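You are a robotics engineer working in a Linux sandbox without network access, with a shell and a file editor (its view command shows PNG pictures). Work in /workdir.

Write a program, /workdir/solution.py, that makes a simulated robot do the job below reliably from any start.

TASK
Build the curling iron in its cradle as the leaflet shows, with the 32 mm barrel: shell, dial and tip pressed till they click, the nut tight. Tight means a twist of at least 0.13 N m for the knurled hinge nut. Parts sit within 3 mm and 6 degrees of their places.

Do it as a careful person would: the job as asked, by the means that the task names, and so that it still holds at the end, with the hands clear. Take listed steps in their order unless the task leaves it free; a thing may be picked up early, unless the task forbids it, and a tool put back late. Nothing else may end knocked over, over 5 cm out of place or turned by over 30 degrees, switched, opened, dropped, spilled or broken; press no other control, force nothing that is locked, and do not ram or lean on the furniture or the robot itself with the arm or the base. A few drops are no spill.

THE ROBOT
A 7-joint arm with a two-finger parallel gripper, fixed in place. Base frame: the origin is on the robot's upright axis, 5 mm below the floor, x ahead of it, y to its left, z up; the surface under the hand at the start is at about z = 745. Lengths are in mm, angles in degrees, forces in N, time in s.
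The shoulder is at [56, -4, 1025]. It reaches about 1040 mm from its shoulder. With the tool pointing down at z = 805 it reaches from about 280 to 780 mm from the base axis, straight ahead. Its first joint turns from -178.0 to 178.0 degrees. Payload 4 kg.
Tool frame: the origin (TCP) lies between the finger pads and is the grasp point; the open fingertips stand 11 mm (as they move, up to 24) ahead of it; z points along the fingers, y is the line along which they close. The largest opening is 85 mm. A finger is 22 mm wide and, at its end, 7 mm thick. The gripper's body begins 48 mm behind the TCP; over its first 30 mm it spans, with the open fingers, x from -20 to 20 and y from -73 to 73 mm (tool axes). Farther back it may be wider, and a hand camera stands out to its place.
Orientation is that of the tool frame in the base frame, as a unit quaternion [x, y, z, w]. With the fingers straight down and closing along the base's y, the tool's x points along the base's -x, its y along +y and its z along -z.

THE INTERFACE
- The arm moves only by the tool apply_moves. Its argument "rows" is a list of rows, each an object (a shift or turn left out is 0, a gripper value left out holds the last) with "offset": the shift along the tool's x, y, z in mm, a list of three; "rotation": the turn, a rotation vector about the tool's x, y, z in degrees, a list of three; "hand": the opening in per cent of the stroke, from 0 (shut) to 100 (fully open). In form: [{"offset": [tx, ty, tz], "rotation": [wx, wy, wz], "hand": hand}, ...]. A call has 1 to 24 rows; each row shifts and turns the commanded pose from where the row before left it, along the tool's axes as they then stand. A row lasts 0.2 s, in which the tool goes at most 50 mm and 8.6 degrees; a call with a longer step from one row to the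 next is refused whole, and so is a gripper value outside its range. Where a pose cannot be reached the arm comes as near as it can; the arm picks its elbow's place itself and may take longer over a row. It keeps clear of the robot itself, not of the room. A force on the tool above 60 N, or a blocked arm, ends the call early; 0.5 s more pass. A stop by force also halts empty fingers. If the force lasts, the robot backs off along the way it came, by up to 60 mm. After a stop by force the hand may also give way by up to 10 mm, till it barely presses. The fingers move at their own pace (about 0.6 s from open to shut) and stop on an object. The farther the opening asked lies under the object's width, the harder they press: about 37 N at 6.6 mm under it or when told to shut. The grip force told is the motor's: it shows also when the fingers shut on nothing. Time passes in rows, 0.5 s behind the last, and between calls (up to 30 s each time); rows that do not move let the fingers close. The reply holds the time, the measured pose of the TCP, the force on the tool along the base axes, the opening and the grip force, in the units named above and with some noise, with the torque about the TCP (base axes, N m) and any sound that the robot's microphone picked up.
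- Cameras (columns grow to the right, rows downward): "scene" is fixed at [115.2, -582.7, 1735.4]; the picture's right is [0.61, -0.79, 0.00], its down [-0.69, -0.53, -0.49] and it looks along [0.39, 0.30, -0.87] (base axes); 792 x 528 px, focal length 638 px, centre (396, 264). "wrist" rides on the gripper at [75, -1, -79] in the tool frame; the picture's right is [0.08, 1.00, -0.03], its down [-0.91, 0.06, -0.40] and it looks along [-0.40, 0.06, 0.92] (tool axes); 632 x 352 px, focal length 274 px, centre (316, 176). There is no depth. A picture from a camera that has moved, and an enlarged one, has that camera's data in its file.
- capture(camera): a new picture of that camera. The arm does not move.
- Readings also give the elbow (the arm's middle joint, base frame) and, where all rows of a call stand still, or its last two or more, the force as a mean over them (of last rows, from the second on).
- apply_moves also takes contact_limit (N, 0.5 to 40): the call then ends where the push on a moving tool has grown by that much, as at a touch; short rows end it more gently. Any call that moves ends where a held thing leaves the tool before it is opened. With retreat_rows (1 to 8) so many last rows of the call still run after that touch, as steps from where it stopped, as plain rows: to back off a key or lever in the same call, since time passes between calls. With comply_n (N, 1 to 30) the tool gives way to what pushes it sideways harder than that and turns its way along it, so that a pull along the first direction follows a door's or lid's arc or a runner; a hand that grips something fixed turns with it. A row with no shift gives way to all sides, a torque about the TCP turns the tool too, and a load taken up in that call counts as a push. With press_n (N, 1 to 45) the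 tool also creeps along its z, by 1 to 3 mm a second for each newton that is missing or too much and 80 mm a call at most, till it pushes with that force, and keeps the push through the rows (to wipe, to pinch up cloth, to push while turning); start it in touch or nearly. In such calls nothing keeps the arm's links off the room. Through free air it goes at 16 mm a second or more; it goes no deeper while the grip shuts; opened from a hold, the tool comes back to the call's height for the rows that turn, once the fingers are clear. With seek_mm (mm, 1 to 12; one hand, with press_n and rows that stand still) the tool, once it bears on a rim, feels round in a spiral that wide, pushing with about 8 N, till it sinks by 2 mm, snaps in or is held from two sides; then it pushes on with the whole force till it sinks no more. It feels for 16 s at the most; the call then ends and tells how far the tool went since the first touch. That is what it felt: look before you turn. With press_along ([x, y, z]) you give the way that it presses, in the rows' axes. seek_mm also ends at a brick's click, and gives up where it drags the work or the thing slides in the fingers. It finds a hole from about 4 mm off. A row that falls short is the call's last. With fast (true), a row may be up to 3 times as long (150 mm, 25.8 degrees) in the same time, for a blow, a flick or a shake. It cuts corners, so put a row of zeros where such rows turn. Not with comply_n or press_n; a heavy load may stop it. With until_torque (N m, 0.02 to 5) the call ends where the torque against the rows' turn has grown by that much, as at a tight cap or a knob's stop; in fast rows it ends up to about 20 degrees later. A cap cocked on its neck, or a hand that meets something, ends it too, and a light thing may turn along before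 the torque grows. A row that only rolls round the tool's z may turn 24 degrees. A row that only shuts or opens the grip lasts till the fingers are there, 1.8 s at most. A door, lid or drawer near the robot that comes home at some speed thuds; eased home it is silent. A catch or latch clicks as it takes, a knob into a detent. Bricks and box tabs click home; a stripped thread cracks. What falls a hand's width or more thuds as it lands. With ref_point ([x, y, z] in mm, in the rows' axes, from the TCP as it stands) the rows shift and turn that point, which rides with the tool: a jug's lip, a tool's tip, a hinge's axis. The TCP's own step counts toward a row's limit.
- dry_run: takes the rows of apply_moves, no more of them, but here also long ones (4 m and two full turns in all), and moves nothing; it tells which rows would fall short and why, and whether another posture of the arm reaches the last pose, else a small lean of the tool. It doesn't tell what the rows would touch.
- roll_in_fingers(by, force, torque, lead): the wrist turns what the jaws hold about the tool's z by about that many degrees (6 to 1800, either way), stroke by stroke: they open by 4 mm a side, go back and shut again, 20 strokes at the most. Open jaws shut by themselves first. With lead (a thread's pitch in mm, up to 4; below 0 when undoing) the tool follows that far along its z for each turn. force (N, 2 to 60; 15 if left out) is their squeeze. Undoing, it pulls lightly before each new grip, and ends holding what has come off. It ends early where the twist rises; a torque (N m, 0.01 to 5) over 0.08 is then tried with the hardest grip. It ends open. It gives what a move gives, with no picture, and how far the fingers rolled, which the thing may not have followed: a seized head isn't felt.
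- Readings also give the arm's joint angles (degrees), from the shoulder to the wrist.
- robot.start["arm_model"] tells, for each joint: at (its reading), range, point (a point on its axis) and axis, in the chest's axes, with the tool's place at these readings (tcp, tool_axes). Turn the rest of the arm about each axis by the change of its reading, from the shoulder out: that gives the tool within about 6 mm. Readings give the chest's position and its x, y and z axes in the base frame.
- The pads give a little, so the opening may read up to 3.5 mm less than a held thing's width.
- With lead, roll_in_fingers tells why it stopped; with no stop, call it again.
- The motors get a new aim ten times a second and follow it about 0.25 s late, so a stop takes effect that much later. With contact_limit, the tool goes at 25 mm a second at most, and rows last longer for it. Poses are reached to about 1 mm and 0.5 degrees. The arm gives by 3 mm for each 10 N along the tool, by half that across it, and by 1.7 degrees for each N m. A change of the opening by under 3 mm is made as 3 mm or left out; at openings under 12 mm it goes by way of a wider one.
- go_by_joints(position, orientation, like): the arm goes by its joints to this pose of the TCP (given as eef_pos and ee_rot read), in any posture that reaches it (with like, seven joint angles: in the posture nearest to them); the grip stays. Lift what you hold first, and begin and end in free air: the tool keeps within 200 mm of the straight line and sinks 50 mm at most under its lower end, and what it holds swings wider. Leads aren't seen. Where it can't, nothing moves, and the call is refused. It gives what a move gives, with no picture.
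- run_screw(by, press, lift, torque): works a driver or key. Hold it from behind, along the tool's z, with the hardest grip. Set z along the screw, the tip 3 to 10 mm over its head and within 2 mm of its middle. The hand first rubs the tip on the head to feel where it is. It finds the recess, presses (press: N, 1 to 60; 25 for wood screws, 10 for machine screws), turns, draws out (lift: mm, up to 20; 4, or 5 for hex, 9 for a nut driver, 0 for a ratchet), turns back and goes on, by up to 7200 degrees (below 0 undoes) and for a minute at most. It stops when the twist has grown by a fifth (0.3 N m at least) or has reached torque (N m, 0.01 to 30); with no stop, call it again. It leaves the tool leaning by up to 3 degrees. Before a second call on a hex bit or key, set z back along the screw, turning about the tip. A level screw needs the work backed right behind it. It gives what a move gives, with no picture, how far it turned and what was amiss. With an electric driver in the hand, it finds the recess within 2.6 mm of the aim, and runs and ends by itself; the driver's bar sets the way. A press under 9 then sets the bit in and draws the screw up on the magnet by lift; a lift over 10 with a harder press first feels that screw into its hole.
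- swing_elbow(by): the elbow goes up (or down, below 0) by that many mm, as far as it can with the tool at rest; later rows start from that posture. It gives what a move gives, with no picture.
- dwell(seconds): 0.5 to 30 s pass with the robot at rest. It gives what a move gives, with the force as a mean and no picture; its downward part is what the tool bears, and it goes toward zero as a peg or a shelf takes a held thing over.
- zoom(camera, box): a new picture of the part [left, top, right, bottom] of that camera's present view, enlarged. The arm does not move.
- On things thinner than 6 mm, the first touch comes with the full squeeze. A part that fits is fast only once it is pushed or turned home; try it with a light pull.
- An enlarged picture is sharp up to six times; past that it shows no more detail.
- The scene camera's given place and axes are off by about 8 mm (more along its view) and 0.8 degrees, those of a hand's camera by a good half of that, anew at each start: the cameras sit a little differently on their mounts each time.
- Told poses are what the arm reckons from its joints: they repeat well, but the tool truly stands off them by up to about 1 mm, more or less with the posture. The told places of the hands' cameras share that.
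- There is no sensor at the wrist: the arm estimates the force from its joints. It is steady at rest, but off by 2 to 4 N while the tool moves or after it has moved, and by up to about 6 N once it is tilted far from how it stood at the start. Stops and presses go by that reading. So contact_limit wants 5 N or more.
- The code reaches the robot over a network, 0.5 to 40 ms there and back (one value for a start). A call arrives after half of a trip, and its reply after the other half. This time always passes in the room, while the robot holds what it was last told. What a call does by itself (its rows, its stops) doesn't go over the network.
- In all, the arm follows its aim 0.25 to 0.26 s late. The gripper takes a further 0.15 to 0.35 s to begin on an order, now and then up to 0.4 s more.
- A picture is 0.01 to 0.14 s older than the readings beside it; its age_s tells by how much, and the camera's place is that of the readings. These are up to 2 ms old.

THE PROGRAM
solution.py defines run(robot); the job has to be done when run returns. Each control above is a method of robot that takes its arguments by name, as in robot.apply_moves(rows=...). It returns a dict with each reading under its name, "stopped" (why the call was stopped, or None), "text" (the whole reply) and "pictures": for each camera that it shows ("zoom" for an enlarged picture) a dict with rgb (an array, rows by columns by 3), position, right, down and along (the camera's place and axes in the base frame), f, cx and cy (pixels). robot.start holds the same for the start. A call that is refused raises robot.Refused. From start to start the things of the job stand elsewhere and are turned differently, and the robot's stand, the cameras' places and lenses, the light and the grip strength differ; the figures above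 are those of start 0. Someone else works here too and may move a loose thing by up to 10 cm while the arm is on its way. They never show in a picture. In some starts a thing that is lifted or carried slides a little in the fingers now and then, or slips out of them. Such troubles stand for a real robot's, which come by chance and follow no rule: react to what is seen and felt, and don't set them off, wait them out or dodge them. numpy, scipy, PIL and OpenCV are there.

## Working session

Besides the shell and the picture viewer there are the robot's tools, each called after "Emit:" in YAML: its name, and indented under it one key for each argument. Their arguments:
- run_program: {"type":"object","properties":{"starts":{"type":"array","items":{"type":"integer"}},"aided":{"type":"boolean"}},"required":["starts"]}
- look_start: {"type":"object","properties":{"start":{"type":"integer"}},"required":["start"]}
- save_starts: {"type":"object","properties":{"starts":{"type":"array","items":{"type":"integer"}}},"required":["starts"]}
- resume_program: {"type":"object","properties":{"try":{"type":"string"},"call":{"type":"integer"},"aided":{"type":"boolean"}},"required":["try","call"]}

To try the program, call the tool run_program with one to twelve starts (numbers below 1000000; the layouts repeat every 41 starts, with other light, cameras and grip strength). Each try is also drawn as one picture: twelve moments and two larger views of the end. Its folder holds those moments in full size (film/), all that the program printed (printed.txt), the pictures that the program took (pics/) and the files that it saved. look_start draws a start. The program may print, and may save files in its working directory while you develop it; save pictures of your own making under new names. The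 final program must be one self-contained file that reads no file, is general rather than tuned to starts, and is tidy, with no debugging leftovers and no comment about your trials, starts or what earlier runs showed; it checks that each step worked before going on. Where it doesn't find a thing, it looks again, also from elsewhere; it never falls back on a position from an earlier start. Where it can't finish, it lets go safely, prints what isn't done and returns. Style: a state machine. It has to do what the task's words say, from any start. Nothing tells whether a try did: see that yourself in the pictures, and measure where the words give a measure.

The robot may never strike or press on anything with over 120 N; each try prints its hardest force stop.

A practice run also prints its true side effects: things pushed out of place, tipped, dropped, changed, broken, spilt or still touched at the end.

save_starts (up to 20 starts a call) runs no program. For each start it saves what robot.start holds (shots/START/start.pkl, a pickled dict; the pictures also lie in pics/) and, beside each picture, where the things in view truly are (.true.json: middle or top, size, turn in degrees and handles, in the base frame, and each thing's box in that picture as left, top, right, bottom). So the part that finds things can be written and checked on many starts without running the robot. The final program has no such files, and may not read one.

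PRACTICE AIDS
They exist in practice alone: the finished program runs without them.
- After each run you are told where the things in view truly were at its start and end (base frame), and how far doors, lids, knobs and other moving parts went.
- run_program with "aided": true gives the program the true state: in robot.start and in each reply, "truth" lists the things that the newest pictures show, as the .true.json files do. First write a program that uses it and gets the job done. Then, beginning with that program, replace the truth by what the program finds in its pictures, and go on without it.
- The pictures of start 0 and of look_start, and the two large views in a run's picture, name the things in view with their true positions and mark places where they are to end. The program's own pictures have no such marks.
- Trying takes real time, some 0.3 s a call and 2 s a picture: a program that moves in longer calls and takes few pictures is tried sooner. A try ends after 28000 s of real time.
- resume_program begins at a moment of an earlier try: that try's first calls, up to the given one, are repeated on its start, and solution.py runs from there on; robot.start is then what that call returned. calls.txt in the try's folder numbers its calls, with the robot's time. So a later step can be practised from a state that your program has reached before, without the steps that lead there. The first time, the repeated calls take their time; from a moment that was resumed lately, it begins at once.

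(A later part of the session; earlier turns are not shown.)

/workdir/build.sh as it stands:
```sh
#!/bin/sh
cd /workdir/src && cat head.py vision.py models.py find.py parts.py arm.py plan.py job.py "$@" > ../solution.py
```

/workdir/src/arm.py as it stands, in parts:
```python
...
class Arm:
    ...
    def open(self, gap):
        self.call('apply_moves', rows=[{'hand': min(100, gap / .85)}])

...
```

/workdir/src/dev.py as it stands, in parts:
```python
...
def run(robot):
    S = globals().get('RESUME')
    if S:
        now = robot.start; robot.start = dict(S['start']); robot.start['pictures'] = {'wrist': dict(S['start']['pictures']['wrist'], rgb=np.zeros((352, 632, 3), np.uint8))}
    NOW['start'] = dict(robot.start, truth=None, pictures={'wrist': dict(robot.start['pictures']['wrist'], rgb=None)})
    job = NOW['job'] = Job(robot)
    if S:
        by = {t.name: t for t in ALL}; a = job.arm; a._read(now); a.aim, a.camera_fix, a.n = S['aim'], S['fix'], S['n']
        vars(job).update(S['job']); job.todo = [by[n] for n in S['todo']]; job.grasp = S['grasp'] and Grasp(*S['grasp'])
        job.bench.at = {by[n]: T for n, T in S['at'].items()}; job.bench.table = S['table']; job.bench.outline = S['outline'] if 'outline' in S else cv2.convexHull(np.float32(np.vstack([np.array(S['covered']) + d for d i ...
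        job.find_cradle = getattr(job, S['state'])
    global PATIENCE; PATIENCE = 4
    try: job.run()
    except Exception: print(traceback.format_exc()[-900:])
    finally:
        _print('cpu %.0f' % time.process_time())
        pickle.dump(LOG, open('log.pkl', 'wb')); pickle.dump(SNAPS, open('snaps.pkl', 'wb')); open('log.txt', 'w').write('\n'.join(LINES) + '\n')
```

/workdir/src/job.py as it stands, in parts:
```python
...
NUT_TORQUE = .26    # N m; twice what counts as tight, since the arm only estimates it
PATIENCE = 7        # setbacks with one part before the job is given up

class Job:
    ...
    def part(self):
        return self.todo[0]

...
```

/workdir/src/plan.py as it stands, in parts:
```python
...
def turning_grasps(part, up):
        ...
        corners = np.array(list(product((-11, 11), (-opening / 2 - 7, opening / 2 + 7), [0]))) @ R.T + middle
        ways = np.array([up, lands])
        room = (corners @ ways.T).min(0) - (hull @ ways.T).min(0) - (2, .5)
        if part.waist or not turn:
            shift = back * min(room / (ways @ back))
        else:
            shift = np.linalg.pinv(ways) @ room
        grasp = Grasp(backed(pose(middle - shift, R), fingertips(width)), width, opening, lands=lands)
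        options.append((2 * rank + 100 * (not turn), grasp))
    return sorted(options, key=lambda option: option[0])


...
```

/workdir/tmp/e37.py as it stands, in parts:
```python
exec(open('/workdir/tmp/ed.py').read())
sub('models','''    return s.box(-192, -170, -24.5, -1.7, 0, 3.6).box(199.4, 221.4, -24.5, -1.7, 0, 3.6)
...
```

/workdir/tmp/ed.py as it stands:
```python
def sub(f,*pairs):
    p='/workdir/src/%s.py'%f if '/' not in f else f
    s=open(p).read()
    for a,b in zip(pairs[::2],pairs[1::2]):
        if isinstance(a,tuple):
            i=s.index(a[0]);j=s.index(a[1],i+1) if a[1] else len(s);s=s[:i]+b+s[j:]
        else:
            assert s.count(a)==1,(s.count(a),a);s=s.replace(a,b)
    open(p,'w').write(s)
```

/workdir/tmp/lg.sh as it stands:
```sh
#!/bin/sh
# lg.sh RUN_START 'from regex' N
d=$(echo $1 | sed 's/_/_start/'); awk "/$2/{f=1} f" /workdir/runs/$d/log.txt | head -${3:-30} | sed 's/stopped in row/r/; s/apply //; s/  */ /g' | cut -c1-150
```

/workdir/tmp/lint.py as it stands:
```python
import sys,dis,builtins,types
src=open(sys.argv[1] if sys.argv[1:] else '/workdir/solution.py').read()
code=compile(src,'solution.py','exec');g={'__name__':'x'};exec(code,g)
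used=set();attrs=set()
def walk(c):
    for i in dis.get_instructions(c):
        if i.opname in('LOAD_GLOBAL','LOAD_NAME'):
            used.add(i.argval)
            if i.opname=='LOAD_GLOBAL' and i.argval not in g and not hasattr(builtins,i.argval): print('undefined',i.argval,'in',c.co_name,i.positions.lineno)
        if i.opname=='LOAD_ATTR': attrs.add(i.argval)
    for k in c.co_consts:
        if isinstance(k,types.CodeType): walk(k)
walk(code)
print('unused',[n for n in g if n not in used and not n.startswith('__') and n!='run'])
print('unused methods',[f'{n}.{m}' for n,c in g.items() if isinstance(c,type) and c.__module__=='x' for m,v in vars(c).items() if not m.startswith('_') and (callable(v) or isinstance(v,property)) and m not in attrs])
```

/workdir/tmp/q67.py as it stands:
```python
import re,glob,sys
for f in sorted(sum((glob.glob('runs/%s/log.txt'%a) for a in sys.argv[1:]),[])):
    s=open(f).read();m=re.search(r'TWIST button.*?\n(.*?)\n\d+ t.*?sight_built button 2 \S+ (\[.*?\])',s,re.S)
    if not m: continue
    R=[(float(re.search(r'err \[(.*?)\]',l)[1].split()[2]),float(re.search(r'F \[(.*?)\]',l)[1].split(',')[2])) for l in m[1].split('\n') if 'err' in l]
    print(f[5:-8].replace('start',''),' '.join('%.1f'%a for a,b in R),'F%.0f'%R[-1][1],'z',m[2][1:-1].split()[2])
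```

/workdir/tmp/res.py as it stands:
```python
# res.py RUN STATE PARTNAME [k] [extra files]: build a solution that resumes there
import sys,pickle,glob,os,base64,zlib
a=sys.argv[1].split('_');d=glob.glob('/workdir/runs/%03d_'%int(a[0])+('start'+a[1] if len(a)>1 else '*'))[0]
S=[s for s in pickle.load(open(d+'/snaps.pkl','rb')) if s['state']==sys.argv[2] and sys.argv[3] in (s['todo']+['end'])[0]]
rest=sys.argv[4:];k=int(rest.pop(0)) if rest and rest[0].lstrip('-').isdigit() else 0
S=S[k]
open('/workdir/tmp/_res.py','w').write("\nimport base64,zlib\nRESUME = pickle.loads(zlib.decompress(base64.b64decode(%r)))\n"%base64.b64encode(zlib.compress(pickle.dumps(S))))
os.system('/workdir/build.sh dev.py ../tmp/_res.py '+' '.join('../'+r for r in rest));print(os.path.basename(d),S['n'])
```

```bash
cd /workdir; ls runs | tail -3; tmp/lg.sh 076_79 'SET_DOWN dial' 70 | grep -v -e 'RECOVER' -e INSPECT | cut -c1-150 | head -64
```

```text
074_start79
075_start79
076_start79
723 t835 cpu27 SET_DOWN dial 
728 t844 cpu28 APPROACH dial 
728 t844 cpu28 LOOK_FOR_PART dial 
 #48 locate dial 1 0.91 [ 9.03 4.78 10.4 81.46 -45.37 -45.37]
742 t861 cpu29 APPROACH dial 
 #49 sight dial 1 0.98 [ 0.09 0.04 0.87 -0. -1.05 -0. ]
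 #50 sight dial 1 0.73 [ 0.62 -0.04 0.47 -0. 3.96 0. ]
!! approach: the dial is no longer where it was
750 t872 cpu29 APPROACH dial 
750 t872 cpu29 LOOK_FOR_PART dial 
 #51 locate dial 1 0.88 [ 7.78 4.35 10.41 81.26 -45.89 -45.89]
 #52 locate dial 1 0.62 [-8.55 -2.77 10.4 51.01 92.15 92.15]
 #53 locate dial 1 0.55 [ 7.48 7.07 10.4 84.08 -37.94 -37.94]
 #54 locate dial 1 0.90 [ 1.15 0.01 13.71 0. -175.18 -0. ]
771 t895 cpu31 APPROACH dial 
 #55 sight dial 1 0.90 [ 1.18 0.01 -1.15 0. -3.78 0. ]
 #56 sight dial 1 0.85 [-0.6 0.04 0.13 0. 1.12 -0. ]
780 t911 cpu32 TAKE dial polar [590. -59. 758. -91. -40. 1.] final False opening 35 width 20.8
 784 F [0.31, 0.0, 1.52] gap 21.1 
785 t916 cpu32 SET_DOWN dial 
 788 7 F [0.0, -1.5, 0.2] gap 21.1 r 8 
790 t927 cpu32 APPROACH dial 
790 t927 cpu32 LOOK_FOR_PART dial 
 #57 locate dial 1 0.98 [ 0.19 0.1 14.03 -180. -0. -0. ]
808 t949 cpu33 APPROACH dial 
 #58 sight dial 1 1.00 [-1.05 0.42 -0.08 0. -0. 0. ]
 #59 sight dial 1 0.99 [ 0.15 -0.2 -0.13 0. -0. 0. ]
817 t964 cpu34 TAKE dial polar [ 675. -61. 758. -119. -35. 20.] final False opening 35 width 20.8
 820 F [-0.06, -0.13, 1.15] gap 21.4 
821 t969 cpu34 SET_DOWN dial 
826 t980 cpu34 FINISH dial 
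!! Not done: dial, clamp, nut, tip.
```

```bash
cd /workdir && python3 - <<'EOF'
exec(open('/workdir/tmp/ed.py').read())
sub('plan','''        options.append((2 * rank + 100 * (not turn), grasp))''','''        blind = not part.waist and R[:, 0] @ up > 0     # the camera would not see which end of it is the top
        options.append((2 * rank + 100 * (not turn) + 9 * blind, grasp))''')
sub('job','PATIENCE = 7        #','PATIENCE = 10       #')
sub('dev','PATIENCE = 4','PATIENCE = 6')
EOF
python3 tmp/res.py 074_69 twist button
```

```text
074_start69 372
```

Emit:
resume_program:
  try: "074_start69"
  call: 372
  aided: true

```text
start 69: the program ran to its end; ended at 1048 s after 380 calls; force stops 0; side effects: none; picture: runs/077_start69/film.png
truly, at the start (base frame, mm): lower handle shell middle [601.0, -553.0, 758.0], turned -139.0 degrees; medium barrel middle [697.0, 151.0, 750.0], turned 92.0 degrees; control board middle [425.0, -391.0, 752.0], turned -20.0 degrees; cord swivel middle [435.0, -508.0, 743.0], turned -117.0 degrees; power button middle [590.0, -19.0, 743.0], turned 159.0 degrees; iron clamp middle [465.0, -155.0, 747.0], turned 111.0 degrees; upper handle shell middle [367.0, -511.0, 742.0], turned -87.0 degrees; heat dial middle [495.0, 47.0, 741.0], turned -6.0 degrees; knurled hinge nut middle [663.0, -445.0, 741.0], turned -64.0 degrees; cool tip middle [565.0, 144.0, 749.0], turned -167.0 degrees
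truly, at the end (base frame, mm): lower handle shell middle [645.0, -277.0, 775.0], turned -103.0 degrees; medium barrel middle [677.0, -137.0, 768.0], turned -115.0 degrees; cord swivel middle [623.0, -374.0, 768.0], turned -103.0 degrees; iron clamp middle [644.0, -209.0, 777.0], turned -103.0 degrees; upper handle shell middle [642.0, -291.0, 776.0], turned -103.0 degrees; heat dial middle [649.0, -262.0, 792.0], turned -103.0 degrees; knurled hinge nut middle [665.0, -191.0, 797.0], turned 17.0 degrees; cool tip middle [699.0, -40.0, 768.0], turned -12.0 degrees
752  The curling iron is built.
cpu 13
```

```bash
cd /workdir && python3 tmp/q67.py '077*'; python3 tmp/res.py 076_79 approach dial 3
```

```text
077_69 6.5 5.8 4.6 2.6 2.1 0.4 -0.1 -0.6 -1.4 -2.0 -2.9 -3.3 -3.4 F16 z -0.04
076_start79 728
```

```bash
cd /workdir && ./build.sh && python3 tmp/lint.py; awk 'length>120' solution.py | head; wc solution.py src/*.py; ls runs | tail -5
```

```text
unused []
unused methods ['Job.twist', 'Job.press', 'Job.lay', 'Job.screw']
  2002  12589  97869 solution.py
   222   1230  10254 src/arm.py
    93    711   6178 src/dev.py
   173   1352   9928 src/find.py
    96    362   2509 src/head.py
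   673   3675  32395 src/job.py
   146   1009   6453 src/models.py
   158   1312   9338 src/parts.py
   196   1462  10627 src/plan.py
   338   2187  16365 src/vision.py
  4097  25889 201916 total
074_start78
074_start79
075_start79
076_start79
077_start69
```

```bash
cd /workdir && cat src/head.py src/job.py | head -c 29000
```

```text
"""Builds a curling iron in its cradle, part by part, in the order of the leaflet.

Lengths are in mm, angles in degrees, forces in N. A pose is a 4 x 4 matrix.
"""
from collections import namedtuple
from dataclasses import dataclass
from functools import cached_property, lru_cache
from itertools import chain, cycle, product

import cv2
import numpy as np
from scipy.optimize import least_squares
from scipy.spatial.transform import Rotation

# ---------------------------------------------------------------- poses

X, Y, Z = np.eye(3)


def rot(vector):
    return cv2.Rodrigues(np.radians(np.array(vector, float)))[0]


def rotvec(R):
    return Rotation.from_matrix(R).as_rotvec(degrees=True)


def pose(position=(0, 0, 0), R=np.eye(3)):
    T = np.eye(4)
    T[:3, 3], T[:3, :3] = position, R
    return T


def flat(x=0, y=0, z=0, yaw=0):
    return pose((x, y, z), rot(yaw * Z))


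def down(position, yaw, pitch=0, roll=0):
    """A tool pose with the fingers down and the camera's side toward the yaw."""
    return pose(position, rot(yaw * Z) @ rot(180 * X) @ rot(pitch * Y) @ rot(roll * X))


def inv(T):
    return pose(-T[:3, :3].T @ T[:3, 3], T[:3, :3].T)


def apply(T, points):
    return np.asarray(points, float) @ T[:3, :3].T + T[:3, 3]


def raised(T, height):
    return flat(z=height) @ T


def moved(T, frame, d):
    """T shifted and turned by the six numbers d along and about the frame's axes."""
    T = frame @ pose(d[:3], rot(d[3:])) @ inv(frame) @ T
    U, _, V = np.linalg.svd(T[:3, :3])
    return pose(T[:3, 3], U @ V)


def change(A, B, frame=None):
    """The six numbers that move A onto B, along and about the frame's axes."""
    frame = A if frame is None else frame
    D = inv(frame) @ B @ inv(A) @ frame
    return np.r_[D[:3, 3], rotvec(D[:3, :3])]


def straight(A, B, step, turn=8):
    """Poses from A to B, no more than a step and a turn apart."""
    d = change(A, B)
    n = max(1, int(np.ceil(norm(d[:3]) / step)), int(np.ceil(norm(d[3:]) / turn)))
    return [moved(A, A, d * (i + 1) / n) for i in range(n)]


def heading(vector):
    return np.degrees(np.arctan2(vector[1], vector[0]))


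def angle(a, b):
    return np.degrees(np.arctan2(norm(np.cross(a, b)), a @ b))


def tilt(T):
    return angle(T[:3, 2], Z)


def tipping(a, b):
    """The rotation vector of the least turn from the direction a to the direction b."""
    axis = np.cross(a, b)
    return axis * angle(a, b) / max(norm(axis), 1e-9)


def norm(v):
    return np.linalg.norm(v, axis=-1)


# ---------------------------------------------------------------- the job

NUT_TORQUE = .26    # N m; twice what counts as tight, since the arm only estimates it
PATIENCE = 10       # setbacks with one part before the job is given up


class Job:
    """A state machine: each state is a method that returns the next state, or raises Trouble."""

    def __init__(self, robot):
        self.arm = Arm(robot)
        self.bench = Bench(self.arm.kinematics)
        self.todo = list(STEPS)
        self.overview = []      # the newest shots of the whole table
        self.side = 1           # which way round the camera looked for them
        self.grasp = None       # how the part is, or is to be, taken
        self.held = None        # the pose of the held part in the tool frame
        self.goal = None        # the tool's pose at which the part is gripped, or is in its seat
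        self.last_seen = self.arm.pose      # where to begin looking for a part that is gone
        self.failed = []        # grasps that went wrong
        self.missed = []        # poses at which the part wasn't, on a closer look
        self.setbacks = 0
        self.faults = set()     # parts that were put in, but are not as they should be

    @property
    def part(self):
        return self.todo[0]

    def next_part(self):
        self.todo.pop(0)
        self.setbacks, self.missed = 0, []

    def forget_part(self):
        self.last_seen = self.bench.at.pop(self.part)
        self.missed.append(self.last_seen)

    def run(self):
        state = self.find_cradle
        while state:
            try:
                state = state()
            except Exception as trouble:    # also a refused call; nothing may leave a part hanging in the fingers
                print(f'{state.__name__}: {trouble}')
                self.setbacks += 1
                state = None if state == self.finish else self.recover if self.setbacks < PATIENCE + 3 else self.finish
        undone = ', '.join(part.name for part in STEPS if part in (*self.faults, *self.todo))
        print(f'Not done: {undone}.' if undone else 'The curling iron is built.')

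    # ------------------------------------------------------------ moving and looking

    def load(self):
        """What rides with the tool, as (shape, pose in the tool frame)."""
        hand = [(hand_shape(round(self.arm.gap)), np.eye(4))]
        return hand if self.held is None else hand + [(self.part.shape, self.held)]

    def travel(self, T):
        """Go to a pose over all that is in the way; gently, if something is held."""
        arm = self.arm
        if arm.contorted and self.held is None:
            self.unwind()
        for path in self.bench.route(arm.aim, T, self.load()):
            if self.held is not None:
                path = [S for A, B in zip([arm.aim, *path], path) for S in straight(A, B, 22, 8)]
            if norm(change(arm.aim, path[-1])) > 1:
                arm.follow(path)
        arm.raise_elbow()

    def unwind(self):
        """Go high up, and there into the usual posture."""
        arm, k, height = self.arm, self.arm.kinematics, self.bench.table + 350
        arm.climb(height)
        arm.jump(k.from_polar((470, k.polar(arm.aim)[1], height, -30, 0, 0)))

    def behind(self, shots, thing):
        """These shots, with all that may hide the thing in them."""
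        hand, *held = [(shape, self.arm.pose @ T) for shape, T in self.load()]
        for shot in shots:
            shot.hiders = [hand] + (held if thing in self.bench.at else []) + self.bench.others(thing, COLUMN)
        return shots

    def close_ups(self, thing, T, margin=6, piece=None):
        return self.behind(self.arm.shots(apply(T, (piece or thing.shape).cloud), margin), thing)

    def overlook(self, radius, azimuth):
        """A picture from high above, with the camera looking sideways."""
        self.travel(self.arm.kinematics.from_polar((radius, azimuth, self.bench.table + 380, 90 * self.side, 0, 0)))
        return self.arm.shot()

    def survey(self):
        """Pictures of the whole table, from the other side each time."""
        self.side = -self.side
        self.arm.shut()
        self.overview = [self.overlook(560, azimuth + 8 * self.side) for azimuth in range(65, -101, -15)]

    def chart(self, shots, corner=(-180, -1020), size=(1224, 1728)):
        for shot in shots:
            shot.cam = shot.told @ self.arm.camera_fix
            shot.hiders[1:] = [(LEAFLET.shape, self.bench.at[LEAFLET])] if LEAFLET in self.bench.at else []
        return Chart(shots, self.bench.table, self.bench.outline, corner, size)

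    def chart_cradle(self, shots, height=0):
        plate = apply(self.bench.at[CRADLE], CRADLE.shape.hull[4:8])
        return Chart(shots, plate[0, 2] + height, np.float32(plate[:, :2]), plate.mean(0)[:2] - 210, (420, 420))

    def spot(self, *things):
        """Find large things in the pictures of the whole table."""
        bench = self.bench
        bench.at.pop(LEAFLET, None)
        chart = self.chart(self.overview, (100, -900), (900, 1260))
        for thing in things:
            found = chart.candidates(thing, bench.others(thing))[:4]
            shares = [fit_alone(chart.view_of(thing, T), thing.shape, T).share + .1 * (T is found[0]) for T in found]
            if max(shares, default=0) < .55:
                raise Trouble(f'the {thing.name} is not in sight')
            bench.at[thing] = found[np.argmax(shares)]

    def locate(self, thing, chart, face=np.eye(4)):
        """Look at the likeliest places of a thing in enlarged pictures, and give the best fit."""
        best, taken = Fit(None, 0, 0, None), self.bench.others(thing)
        for T in chart.candidates(thing, taken, face)[:3]:
            view = chart.view_of(thing, T)
            if best.share < thing.sure and view.shows(apply(T, thing.shape.cloud)).any():
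                self.travel(view.hiders[0][1])
                fit = match(self.close_ups(thing, T, 35 if len(thing.flips) > 1 else 15), thing, thing.variants(T))
                doubt = .15 * sum([tilt(fit.pose) > 20, inland(chart.outline, [thing.middle(fit.pose)[:, 3]]) < 0,
                                   self.bench.room(thing.shape, fit.pose, thing, LEAFLET) < -3,
                                   *(norm((fit.pose - K)[:3, 3]) < 6 for K in self.missed)])
                if fit.share - doubt > best.share and not covered(thing, fit.pose, taken):
                    best = fit._replace(share=fit.share - doubt)
        return best

    def track_down(self, thing, chart):
        """The best fit of a thing that may lie on any face, on the table or on the plate of the cradle."""
        best = Fit(None, 0, 0, None)
        for ground, face in product((chart, self.chart_cradle(chart.shots)), (np.eye(4), *thing.tumbled)):
            if best.share < thing.sure:
                best = max(best, self.locate(thing, ground, face), key=lambda fit: fit.share)
        return best

    def note(self, thing, fit):
        """Take a fit for the thing's place if it is good enough to be worth a closer look."""
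        if fit.share > thing.sure - .22:
            self.bench.at[thing] = fit.pose

    def sight(self, poses):
        """Measure the part where it was last seen. Tells whether it lies there, in one of these poses."""
        part = self.part
        shots = self.close_ups(part, poses[0])
        fit = match(shots, part, poses)
        if fit.share > part.sure:
            self.bench.at[part] = by_pointer(shots[0], fit.pose) if part is DIAL and tilt(fit.pose) < 20 else fit.pose
        return fit.share > part.sure

    def sight_cradle(self):
        """Measure the cradle from this posture of the arm, and with it all that is built so far."""
        at = self.bench.at
        fit = refine(self.behind([self.arm.shot()], CRADLE), CRADLE.shape, at[CRADLE], (.7, .7, .5, 0, 0, .1))
        shift = fit.pose @ inv(at[CRADLE])
        for thing in [CRADLE, *(part for part in STEPS if part not in self.todo)]:
            at[thing] = shift @ at[thing]

    def sight_host(self):
        """Measure what the held part goes onto."""
        part, T = self.part, self.bench.at[self.part.host]
        shape = part.peg or part.host.shape
        shots = self.close_ups(part.host, T, piece=part.peg)
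        fit = refine(shots, shape, search(shots, shape, T, part.play), part.play)
        if fit.share > .7:
            self.bench.at[part.host] = fit.pose

    def sight_held(self):
        """Measure the part in the fingers. Tells how far it has slid there, as six numbers in the tool frame."""
        part = self.part
        shots, tool = self.close_ups(part, self.arm.pose @ self.held), self.arm.pose
        for shot in shots:
            shot.cam = shots[-1].cam
        T, pads, (roll, pitch), spin = tool @ self.held, tool @ flat(z=18), part.sag, .2 * (not part.round)
        fit = refine(shots, part.shape, T, (1, .3, 0, roll, pitch, spin), pads)
        T = search(shots, part.shape, T, (6, 0, 6, 24 * roll, 6, 0), pads)
        loose = refine(shots, part.shape, T, (3, .3, 3, 6 * roll, 3, spin), pads, widths=(2, 1.2, .6, .3))
        slid = np.zeros(6)
        if loose.share > fit.share + .08:
            fit, slid = loose, change(tool @ self.held, loose.pose, pads)
        if fit.share < .5:
            raise Trouble(f'the {part.name} does not lie in the fingers as it should')
        self.held = inv(tool) @ (by_pointer(shots[0], fit.pose) if part is DIAL else fit.pose)
        return slid

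    def from_two_sides(self, part, T):
        """The fit of a part that lies on the cradle within a few mm and degrees of this pose."""
        at, local, shots = self.bench.at, inv(self.bench.at[CRADLE]) @ T, []
        outward = np.sign(at[CRADLE][:3, 1] @ (at[CRADLE][:3, 3] - self.arm.kinematics.column))
        middle = apply(local, part.shape.cloud)[:, 0].mean()
        for x, y in ((-50, -62), (50, -12)):
            self.travel(at[CRADLE] @ down((middle + x, y * outward, 130), 90 * outward))
            if not shots:
                self.sight_cradle()
            shots += self.close_ups(part, T)
        T, turn = at[CRADLE] @ local, 250 / norm(part.shape.hull).max()
        starts = [T, search(shots, part.shape, T, (3, 3, 6, 0, turn, 0))]
        return max((refine(shots, part.shape, T, (3, 3, 3, 1, 3, 2 * (not part.round))) for T in starts),
                   key=lambda fit: fit.share)

    def sight_built(self, part, leeway=1):
        """Measure a part that is put in. Tells whether it is in its place, and whether it lies flush."""
        fit = self.from_two_sides(part, self.seat(part))
        at, seat = self.bench.at, self.seat(part)
        off, d = apply(fit.pose, part.shape.hull) - apply(seat, part.shape.hull), change(seat, fit.pose)
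        placed = fit.share > part.sure - .1 and norm(off.mean(0)) < 3.3 * leeway and norm(d[3:]) < 6 * leeway
        flush = placed and off[:, 2].max() < 2 and abs(d[4]) < 3
        at[part] = moved(seat, seat, d * (1, 1, 0, 0, 0, 1)) if placed else fit.pose
        return placed, flush

    def sight_pointer(self):
        """By how much the dial is turned on its shaft."""
        T = self.bench.at[DIAL]
        return change(self.seat(DIAL), by_pointer(self.close_ups(DIAL, T)[0], T))[5]

    def press_down(self, part, force):
        """Press on a part that is put in, with the shut fingers. A light touch also draws it to its seat's middle."""
        arm = self.arm
        arm.shut()
        above = raised(self.seat(part) @ down(part.top, 180), fingertips(0) + 14)
        self.travel(above)
        arm.line(raised(above, -18), step=1.6, contact_limit=6)
        if force > 6:
            arm.push(-Z, force)
        else:
            arm.line(flat(*1.5 * (self.seat(part) - self.bench.at[part])[:2, 3]) @ arm.aim, step=.5)
        arm.line(raised(above, 30), step=9)

    def prop_boot(self):
        """Wedge the shut fingers under the swivel's boot, lift it, and let it down level."""
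        arm, bench = self.arm, self.bench
        for yaw in (0, -15, 15, -30, 30):
            end = self.seat(SWIVEL) @ flat(41, yaw=yaw)
            under = end @ down((-3, 0, -5), 180, 40) @ flat(-11, 0, -fingertips(0))
            beside, above = (moved(under, end, (x, 0, z, 0, 0, 0)) for x, z in ((7, 0), (32, 28)))
            if bench.reaches(under, above, raised(above, 60)) and bench.room(hand_shape(0), beside, SWIVEL) > 0:
                self.travel(above)
                if arm.line(beside, step=6, contact_limit=8):
                    arm.line(under, step=1.5, contact_limit=6)
                    for T, step in ((raised(arm.aim, 5), 1), (arm.aim, .3), (beside, .3)):
                        arm.line(T, step=step)
                arm.line(above, step=6)
                return

    def make_sit(self, part):
        """Look at a part that is put in, and press it down where it stands proud. Tells whether it is in its place."""
        placed, flush = self.sight_built(part, 1.6 if part is CLAMP else 1)     # the nut is going to level the clamp
        for force in part.forces:
            off = change(self.seat(part), self.bench.at[part])
            if part.top and norm(off[:2]) < 3 and (not flush or part is SWIVEL and off[0] > .4):
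                self.press_down(part, force)
                placed, flush = self.sight_built(part)
        return placed

    def seat(self, part):
        return self.bench.at[part.host] @ pose(part.seat)

    def goal_for(self, held):
        """The tool's pose with the part in its seat; button and nut go in with the camera toward the tip."""
        seat = self.seat(self.part)
        if self.part in (BUTTON, NUT):
            seat = seat @ flat(yaw=180 - heading(inv(held)[:, 0]))
        return seat @ inv(held)

    def drawback(self, grasp):
        """What speaks against a grasp: that it went wrong before, or that the arm can't put the part in with it."""
        cost = 30 * sum(grasp is other for other in self.failed)
        if grasp.final:
            goal = self.goal_for(inv(grasp.tool))
            above = raised(goal, 70)
            cost += 60 * (self.bench.room(hand_shape(grasp.opening), above) < 14 or not self.bench.reaches(goal, above))
        return cost

    @property
    def way(self):
        return self.bench.at[self.part.host][:3, :3] @ self.part.way

    def short_of_goal(self, distance):
        return pose(-distance * self.way) @ self.goal

    @property
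    def missing(self):
        """How far the held part still is from its seat."""
        return (self.goal - self.arm.pose)[:3, 3] @ self.way

    @property
    def astray(self):
        """How far the tool is to the side of its way to the goal."""
        return (self.arm.pose - self.short_of_goal(self.missing))[:3, 3]

    @property
    def clicked(self):
        return 'snap' in self.arm.heard

    # ------------------------------------------------------------ states

    def find_cradle(self):
        arm, bench = self.arm, self.bench
        self.unwind()
        self.survey()
        self.spot(CRADLE, LEAFLET)
        T = search(self.overview, CRADLE.shape, bench.at[CRADLE], (8, 8, 12, 0, 0, 1.5))
        bench.at[CRADLE] = refine(self.overview, CRADLE.shape, T, (9, 9, 9, 0, 0, 2), widths=(3, 2, 1)).pose
        return self.calibrate_camera

    def calibrate_camera(self):
        arm, bench = self.arm, self.bench
        middle = apply(bench.at[CRADLE], (30, -25, 130))
        azimuth = heading(middle - arm.kinematics.column)
        arm.open(85)
        shots = []
        for spin, pitch in ((-145, 0), (-90, 22), (-90, -22), (-30, 0), (30, 0), (90, 22), (90, -22), (145, 0)):
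            self.travel(down(middle, azimuth + spin, pitch))
            shots.append(arm.shot())
        T, fix, share = calibrate(shots, CRADLE.shape, bench.at[CRADLE], arm.camera_fix)
        if share < .7:
            raise Trouble('the cradle is not where it seemed to be')
        arm.camera_fix, bench.table, bench.at[CRADLE] = fix, T[2, 3], T
        arm.shut()
        return self.take_stock

    def take_stock(self):
        bench = self.bench
        self.spot(LEAFLET)
        bench.outline = table_outline(self.overview, bench.at[CRADLE])
        chart = self.chart(self.overview)
        for thing in PLAINEST_FIRST:
            self.note(thing, self.locate(thing, chart))
        missing = [thing for thing in PLAINEST_FIRST if thing not in bench.at]
        if missing:
            self.survey()
            chart = self.chart(self.overview)
        for thing in missing:
            self.note(thing, self.track_down(thing, chart))
        self.todo[-1:-1] = [spare for spare in SPARES
                            if spare in bench.at and bench.off_lane(spare, bench.at[spare]) < 2]
        return self.approach

    def look_for_part(self):
        """Look round the place where the part was last, then over the whole table."""
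        last = self.last_seen
        radius, azimuth, *_ = self.arm.kinematics.polar(down(last[:3, 3], 0))
        self.arm.shut()
        if self.arm.gap > 3 and self.grasp:     # the part has clung to a pad
            self.held = inv(self.grasp.tool)
            return self.set_down
        shots = [self.overlook(np.clip(radius, 350, 560), azimuth + turn * self.side) for turn in (-10, 5, 20)]
        fit = self.track_down(self.part, self.chart(shots, last[:2, 3] - 300, (600, 600)))
        if fit.share < self.part.sure:
            self.survey()
            fit = max(fit, self.track_down(self.part, self.chart(self.overview)), key=lambda fit: fit.share)
        self.note(self.part, fit)
        return self.approach if fit.share > self.part.sure else self.look_on_work

    def look_on_work(self):
        """A part that fell onto the work may lie at any height there, and askew."""
        bench, part = self.bench, self.part
        shots = []
        for x in (-60, 130):
            self.travel(bench.at[CRADLE] @ down((x, -40, 190), 90))
            shots += self.behind([self.arm.shot()], part)
        charts = [self.chart_cradle(shots, height) for height in range(6, 50, 8)]
        poses = [T for chart in charts for T in chart.candidates(part, bench.others(part), count=3)[:1]]
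        fits = [fit for T in poses for fit in match_perched(shots, part, T)]
        fits.sort(key=lambda fit: -fit.share ** 3 * fit.count)
        for T in [fit.pose for fit in fits[:2]] + ([self.seat(part)] if part.host else []):
            fit = self.from_two_sides(part, T)
            if fit.share > part.sure + .05 and fit.count > 60:
                bench.at[part] = fit.pose
                break
        if part not in bench.at:
            raise Trouble(f'the {part.name} is not in sight')
        return self.approach

    def approach(self):
        arm, bench, part = self.arm, self.bench, self.part
        if part not in bench.at:
            return self.look_for_part
        self.grasp = bench.grasp(part, bench.at[part], drawback=self.drawback)
        if not self.grasp:
            self.forget_part()
            raise Trouble(f'the {part.name} cannot be reached')
        arm.open(self.grasp.opening)
        self.goal = bench.at[part] @ self.grasp.tool
        self.travel(backed(self.goal, 90))
        for near in (False, True):
            before = bench.at[part]
            if near:
                arm.line(backed(self.goal, 35), contact_limit=12)
            there = self.sight([before] if near else part.variants(before))
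            shift, turn = norm(change(before, bench.at[part]).reshape(2, 3))
            if not there or turn > 12 or near and shift > 2.5:
                arm.line(backed(self.goal, 90))
                if there and turn > 12 and self.setbacks < PATIENCE:
                    self.setbacks += .25
                    return self.approach
                self.forget_part()
                raise Trouble(f'the {part.name} is no longer where it was')
            self.goal = bench.at[part] @ self.grasp.tool
        return self.take

    def take(self):
        arm, part, grasp = self.arm, self.part, self.grasp
        arm.settle(backed(self.goal, 30), self.goal[:3, 2])
        free = arm.line(self.goal, contact_limit=10) or norm((self.goal - arm.pose)[:3, 3]) < 2
        if free:
            arm.shut()
        under, over = (3, 2) if grasp.final else (grasp.width / 2, 15)
        if not free or not -under < arm.gap - grasp.width < over:
            self.failed.append(grasp)
            if arm.gap < 2:
                self.forget_part()
            arm.open(grasp.opening)
            arm.line(backed(self.goal, 60))
            raise Trouble(f'the fingers did not get hold of the {part.name}')
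        T = moved(self.bench.at.pop(part), pose(apply(self.goal, 12 * Z)), (0, 0, 0, 0, 0, grasp.askew / 2))
        off = change(arm.pose, self.goal)
        self.held = pose(off[:3] * (1, 0, 1)) @ inv(self.goal) @ T
        if part in SPARES:
            return self.shift_aside
        arm.line(raised(arm.aim, 25), step=13)
        return self.carry if grasp.final and self.sits_well(self.sight_held()) else self.set_down

    def sits_well(self, slid):
        """Whether a part that slid so far in the fingers can still be put in."""
        return not slid.any() or self.part is not NUT and norm(slid[:3]) < 4 and norm(slid[3:]) < 6

    def shift_aside(self):
        """Slide a spare barrel out of the tip's lane, by no more than it takes."""
        arm, bench, spare = self.arm, self.bench, self.part
        tool, load = arm.aim, [(spare.shape, self.held), (hand_shape(self.grasp.opening), np.eye(4))]
        for distance, direction in product(range(6, 40, 3), range(0, 360, 15)):
            T = pose(distance * rot(direction * Z)[:, 0]) @ arm.aim
            if (bench.off_lane(spare, T @ self.held) > 6 and bench.reaches(T)
                    and all(bench.room(shape, T @ K) > 3 for shape, K in load)):
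                tool = T
                break
        bench.at[spare], self.held = tool @ self.held, None
        self.next_part()
        try:
            arm.line(raised(tool, 1), step=4, contact_limit=20)
        finally:
            arm.open(self.grasp.opening)
            arm.line(backed(arm.aim, 70), step=20)
        return self.approach

    def set_down(self):
        """Put the part on a free place of the table, to take it afresh."""
        arm, bench, part = self.arm, self.bench, self.part
        T = bench.free_place(part, self.held, arm.aim, self.grasp)
        tool = T @ inv(self.held)
        self.travel(raised(tool, 20))
        arm.line(raised(tool, -3), step=3, contact_limit=7)
        arm.open(self.grasp.opening)
        self.last_seen, self.held = T, None
        if tilt(T) < 1 and not self.grasp.askew:
            bench.at[part] = T
        arm.line(backed(arm.aim, 60), step=12)
        self.setbacks += .5
        return self.inspect if self.setbacks < PATIENCE else self.finish

    def carry(self):
        self.goal = self.goal_for(self.held)
        self.travel(raised(self.short_of_goal(self.part.entry), 30 if self.part is TIP else 18))
        if not self.sits_well(self.sight_held()):
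            raise Trouble(f'the {self.part.name} slid in the fingers')
        self.sight_cradle()
        if self.part.play:
            self.sight_host()
        self.goal = self.goal_for(self.held)
        return self.insert

    def insert(self):
        """Ease the part in; where it bears on a rim, lift it and try again a little to the side and turned."""
        arm, part = self.arm, self.part
        grid = np.array(list(product(np.arange(-2.4, 2.5, .2), repeat=2))) @ across(self.way)
        chance, turns, clear = np.exp(-norm(grid) / .6), cycle((0, 1, -1, 0, 2, -2)), part.entry
        arm.heard = ''
        for attempt in range(1, 25):
            spot, turn = grid[chance.argmax()], next(turns) * part.slack * (clear < 20)
            start = moved(self.short_of_goal(clear), self.seat(part), (0, 0, 0, 0, 0, turn))
            arm.settle(pose(spot) @ start, self.way)
            arm.line(pose((clear + 4 - part.rest) * self.way) @ arm.aim, step=1.2, contact_limit=6)
            if part.rest + .8 < self.missing < part.snug:
                arm.push(self.way, 11)
            if self.missing < part.rest + 1.6:
                return getattr(self, part.fastening)
            if self.missing < clear - 7:
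                chance = np.exp(-norm(grid - spot) / .6)
            for tried, weight in ((self.astray, .85), (spot, .5)):
                chance *= 1 - weight * np.exp(-(norm(grid - tried) / .5) ** 4)
            clear = self.missing + 2.5
            arm.line(pose(-2.5 * self.way) @ arm.aim)
            if attempt % 4 == 2 and self.sight_held().any():
                self.goal, chance = self.goal_for(self.held), np.exp(-norm(grid) / .6)
                clear = self.missing + 1
        arm.line(pose((self.missing - part.entry - 3) * self.way) @ arm.aim, step=3)
        raise Trouble(f'the {part.name} does not go in')

    def twist(self):
        """Work the button down its tight pin, turning it to and fro, till it sinks no more; the pads may slide."""
        arm, pin = self.arm, self.goal @ self.held
        for _ in range(22):
            start, before, advance = arm.aim, self.missing, 1.5 * self.way - .5 * self.astray
            turns = enumerate((8, 16, 8, 0, -8, -16, -8, 0), 1)
            path = [pose(advance * i / 8) @ moved(start, pin, (0, 0, 0, 0, 0, turn)) for i, turn in turns]
            if not arm.follow(path, contact_limit=40) or self.missing < -6 or before - .35 < self.missing < .3:
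                break
        return self.release

    def press(self):
        for force in self.part.forces:
            if not self.clicked:
                self.arm.push(self.way, force)
        if self.part is not TIP:
            return self.release
        if not self.clicked:
            self.arm.line(self.short_of_goal(TIP.entry + 3), step=3)
            raise Trouble('the tip does not click')
        return self.straighten

    def straighten(self):
        """Swing the barrel, which the nut drags along a little, back into line by its tip."""
        at = self.bench.at
        aside = (inv(at[CRADLE]) @ self.arm.pose @ self.held)[1, 3]
        swing = moved(np.eye(4), at[BARREL], (0, 0, 0, 0, 0, np.degrees(aside / -TIP.seat[0])))
        self.arm.line(swing @ self.arm.pose, step=1)
        self.goal, at[BARREL] = swing @ self.goal, swing @ at[BARREL]
        return self.release

    def lay(self):
        """Lower the clamp. It 
```

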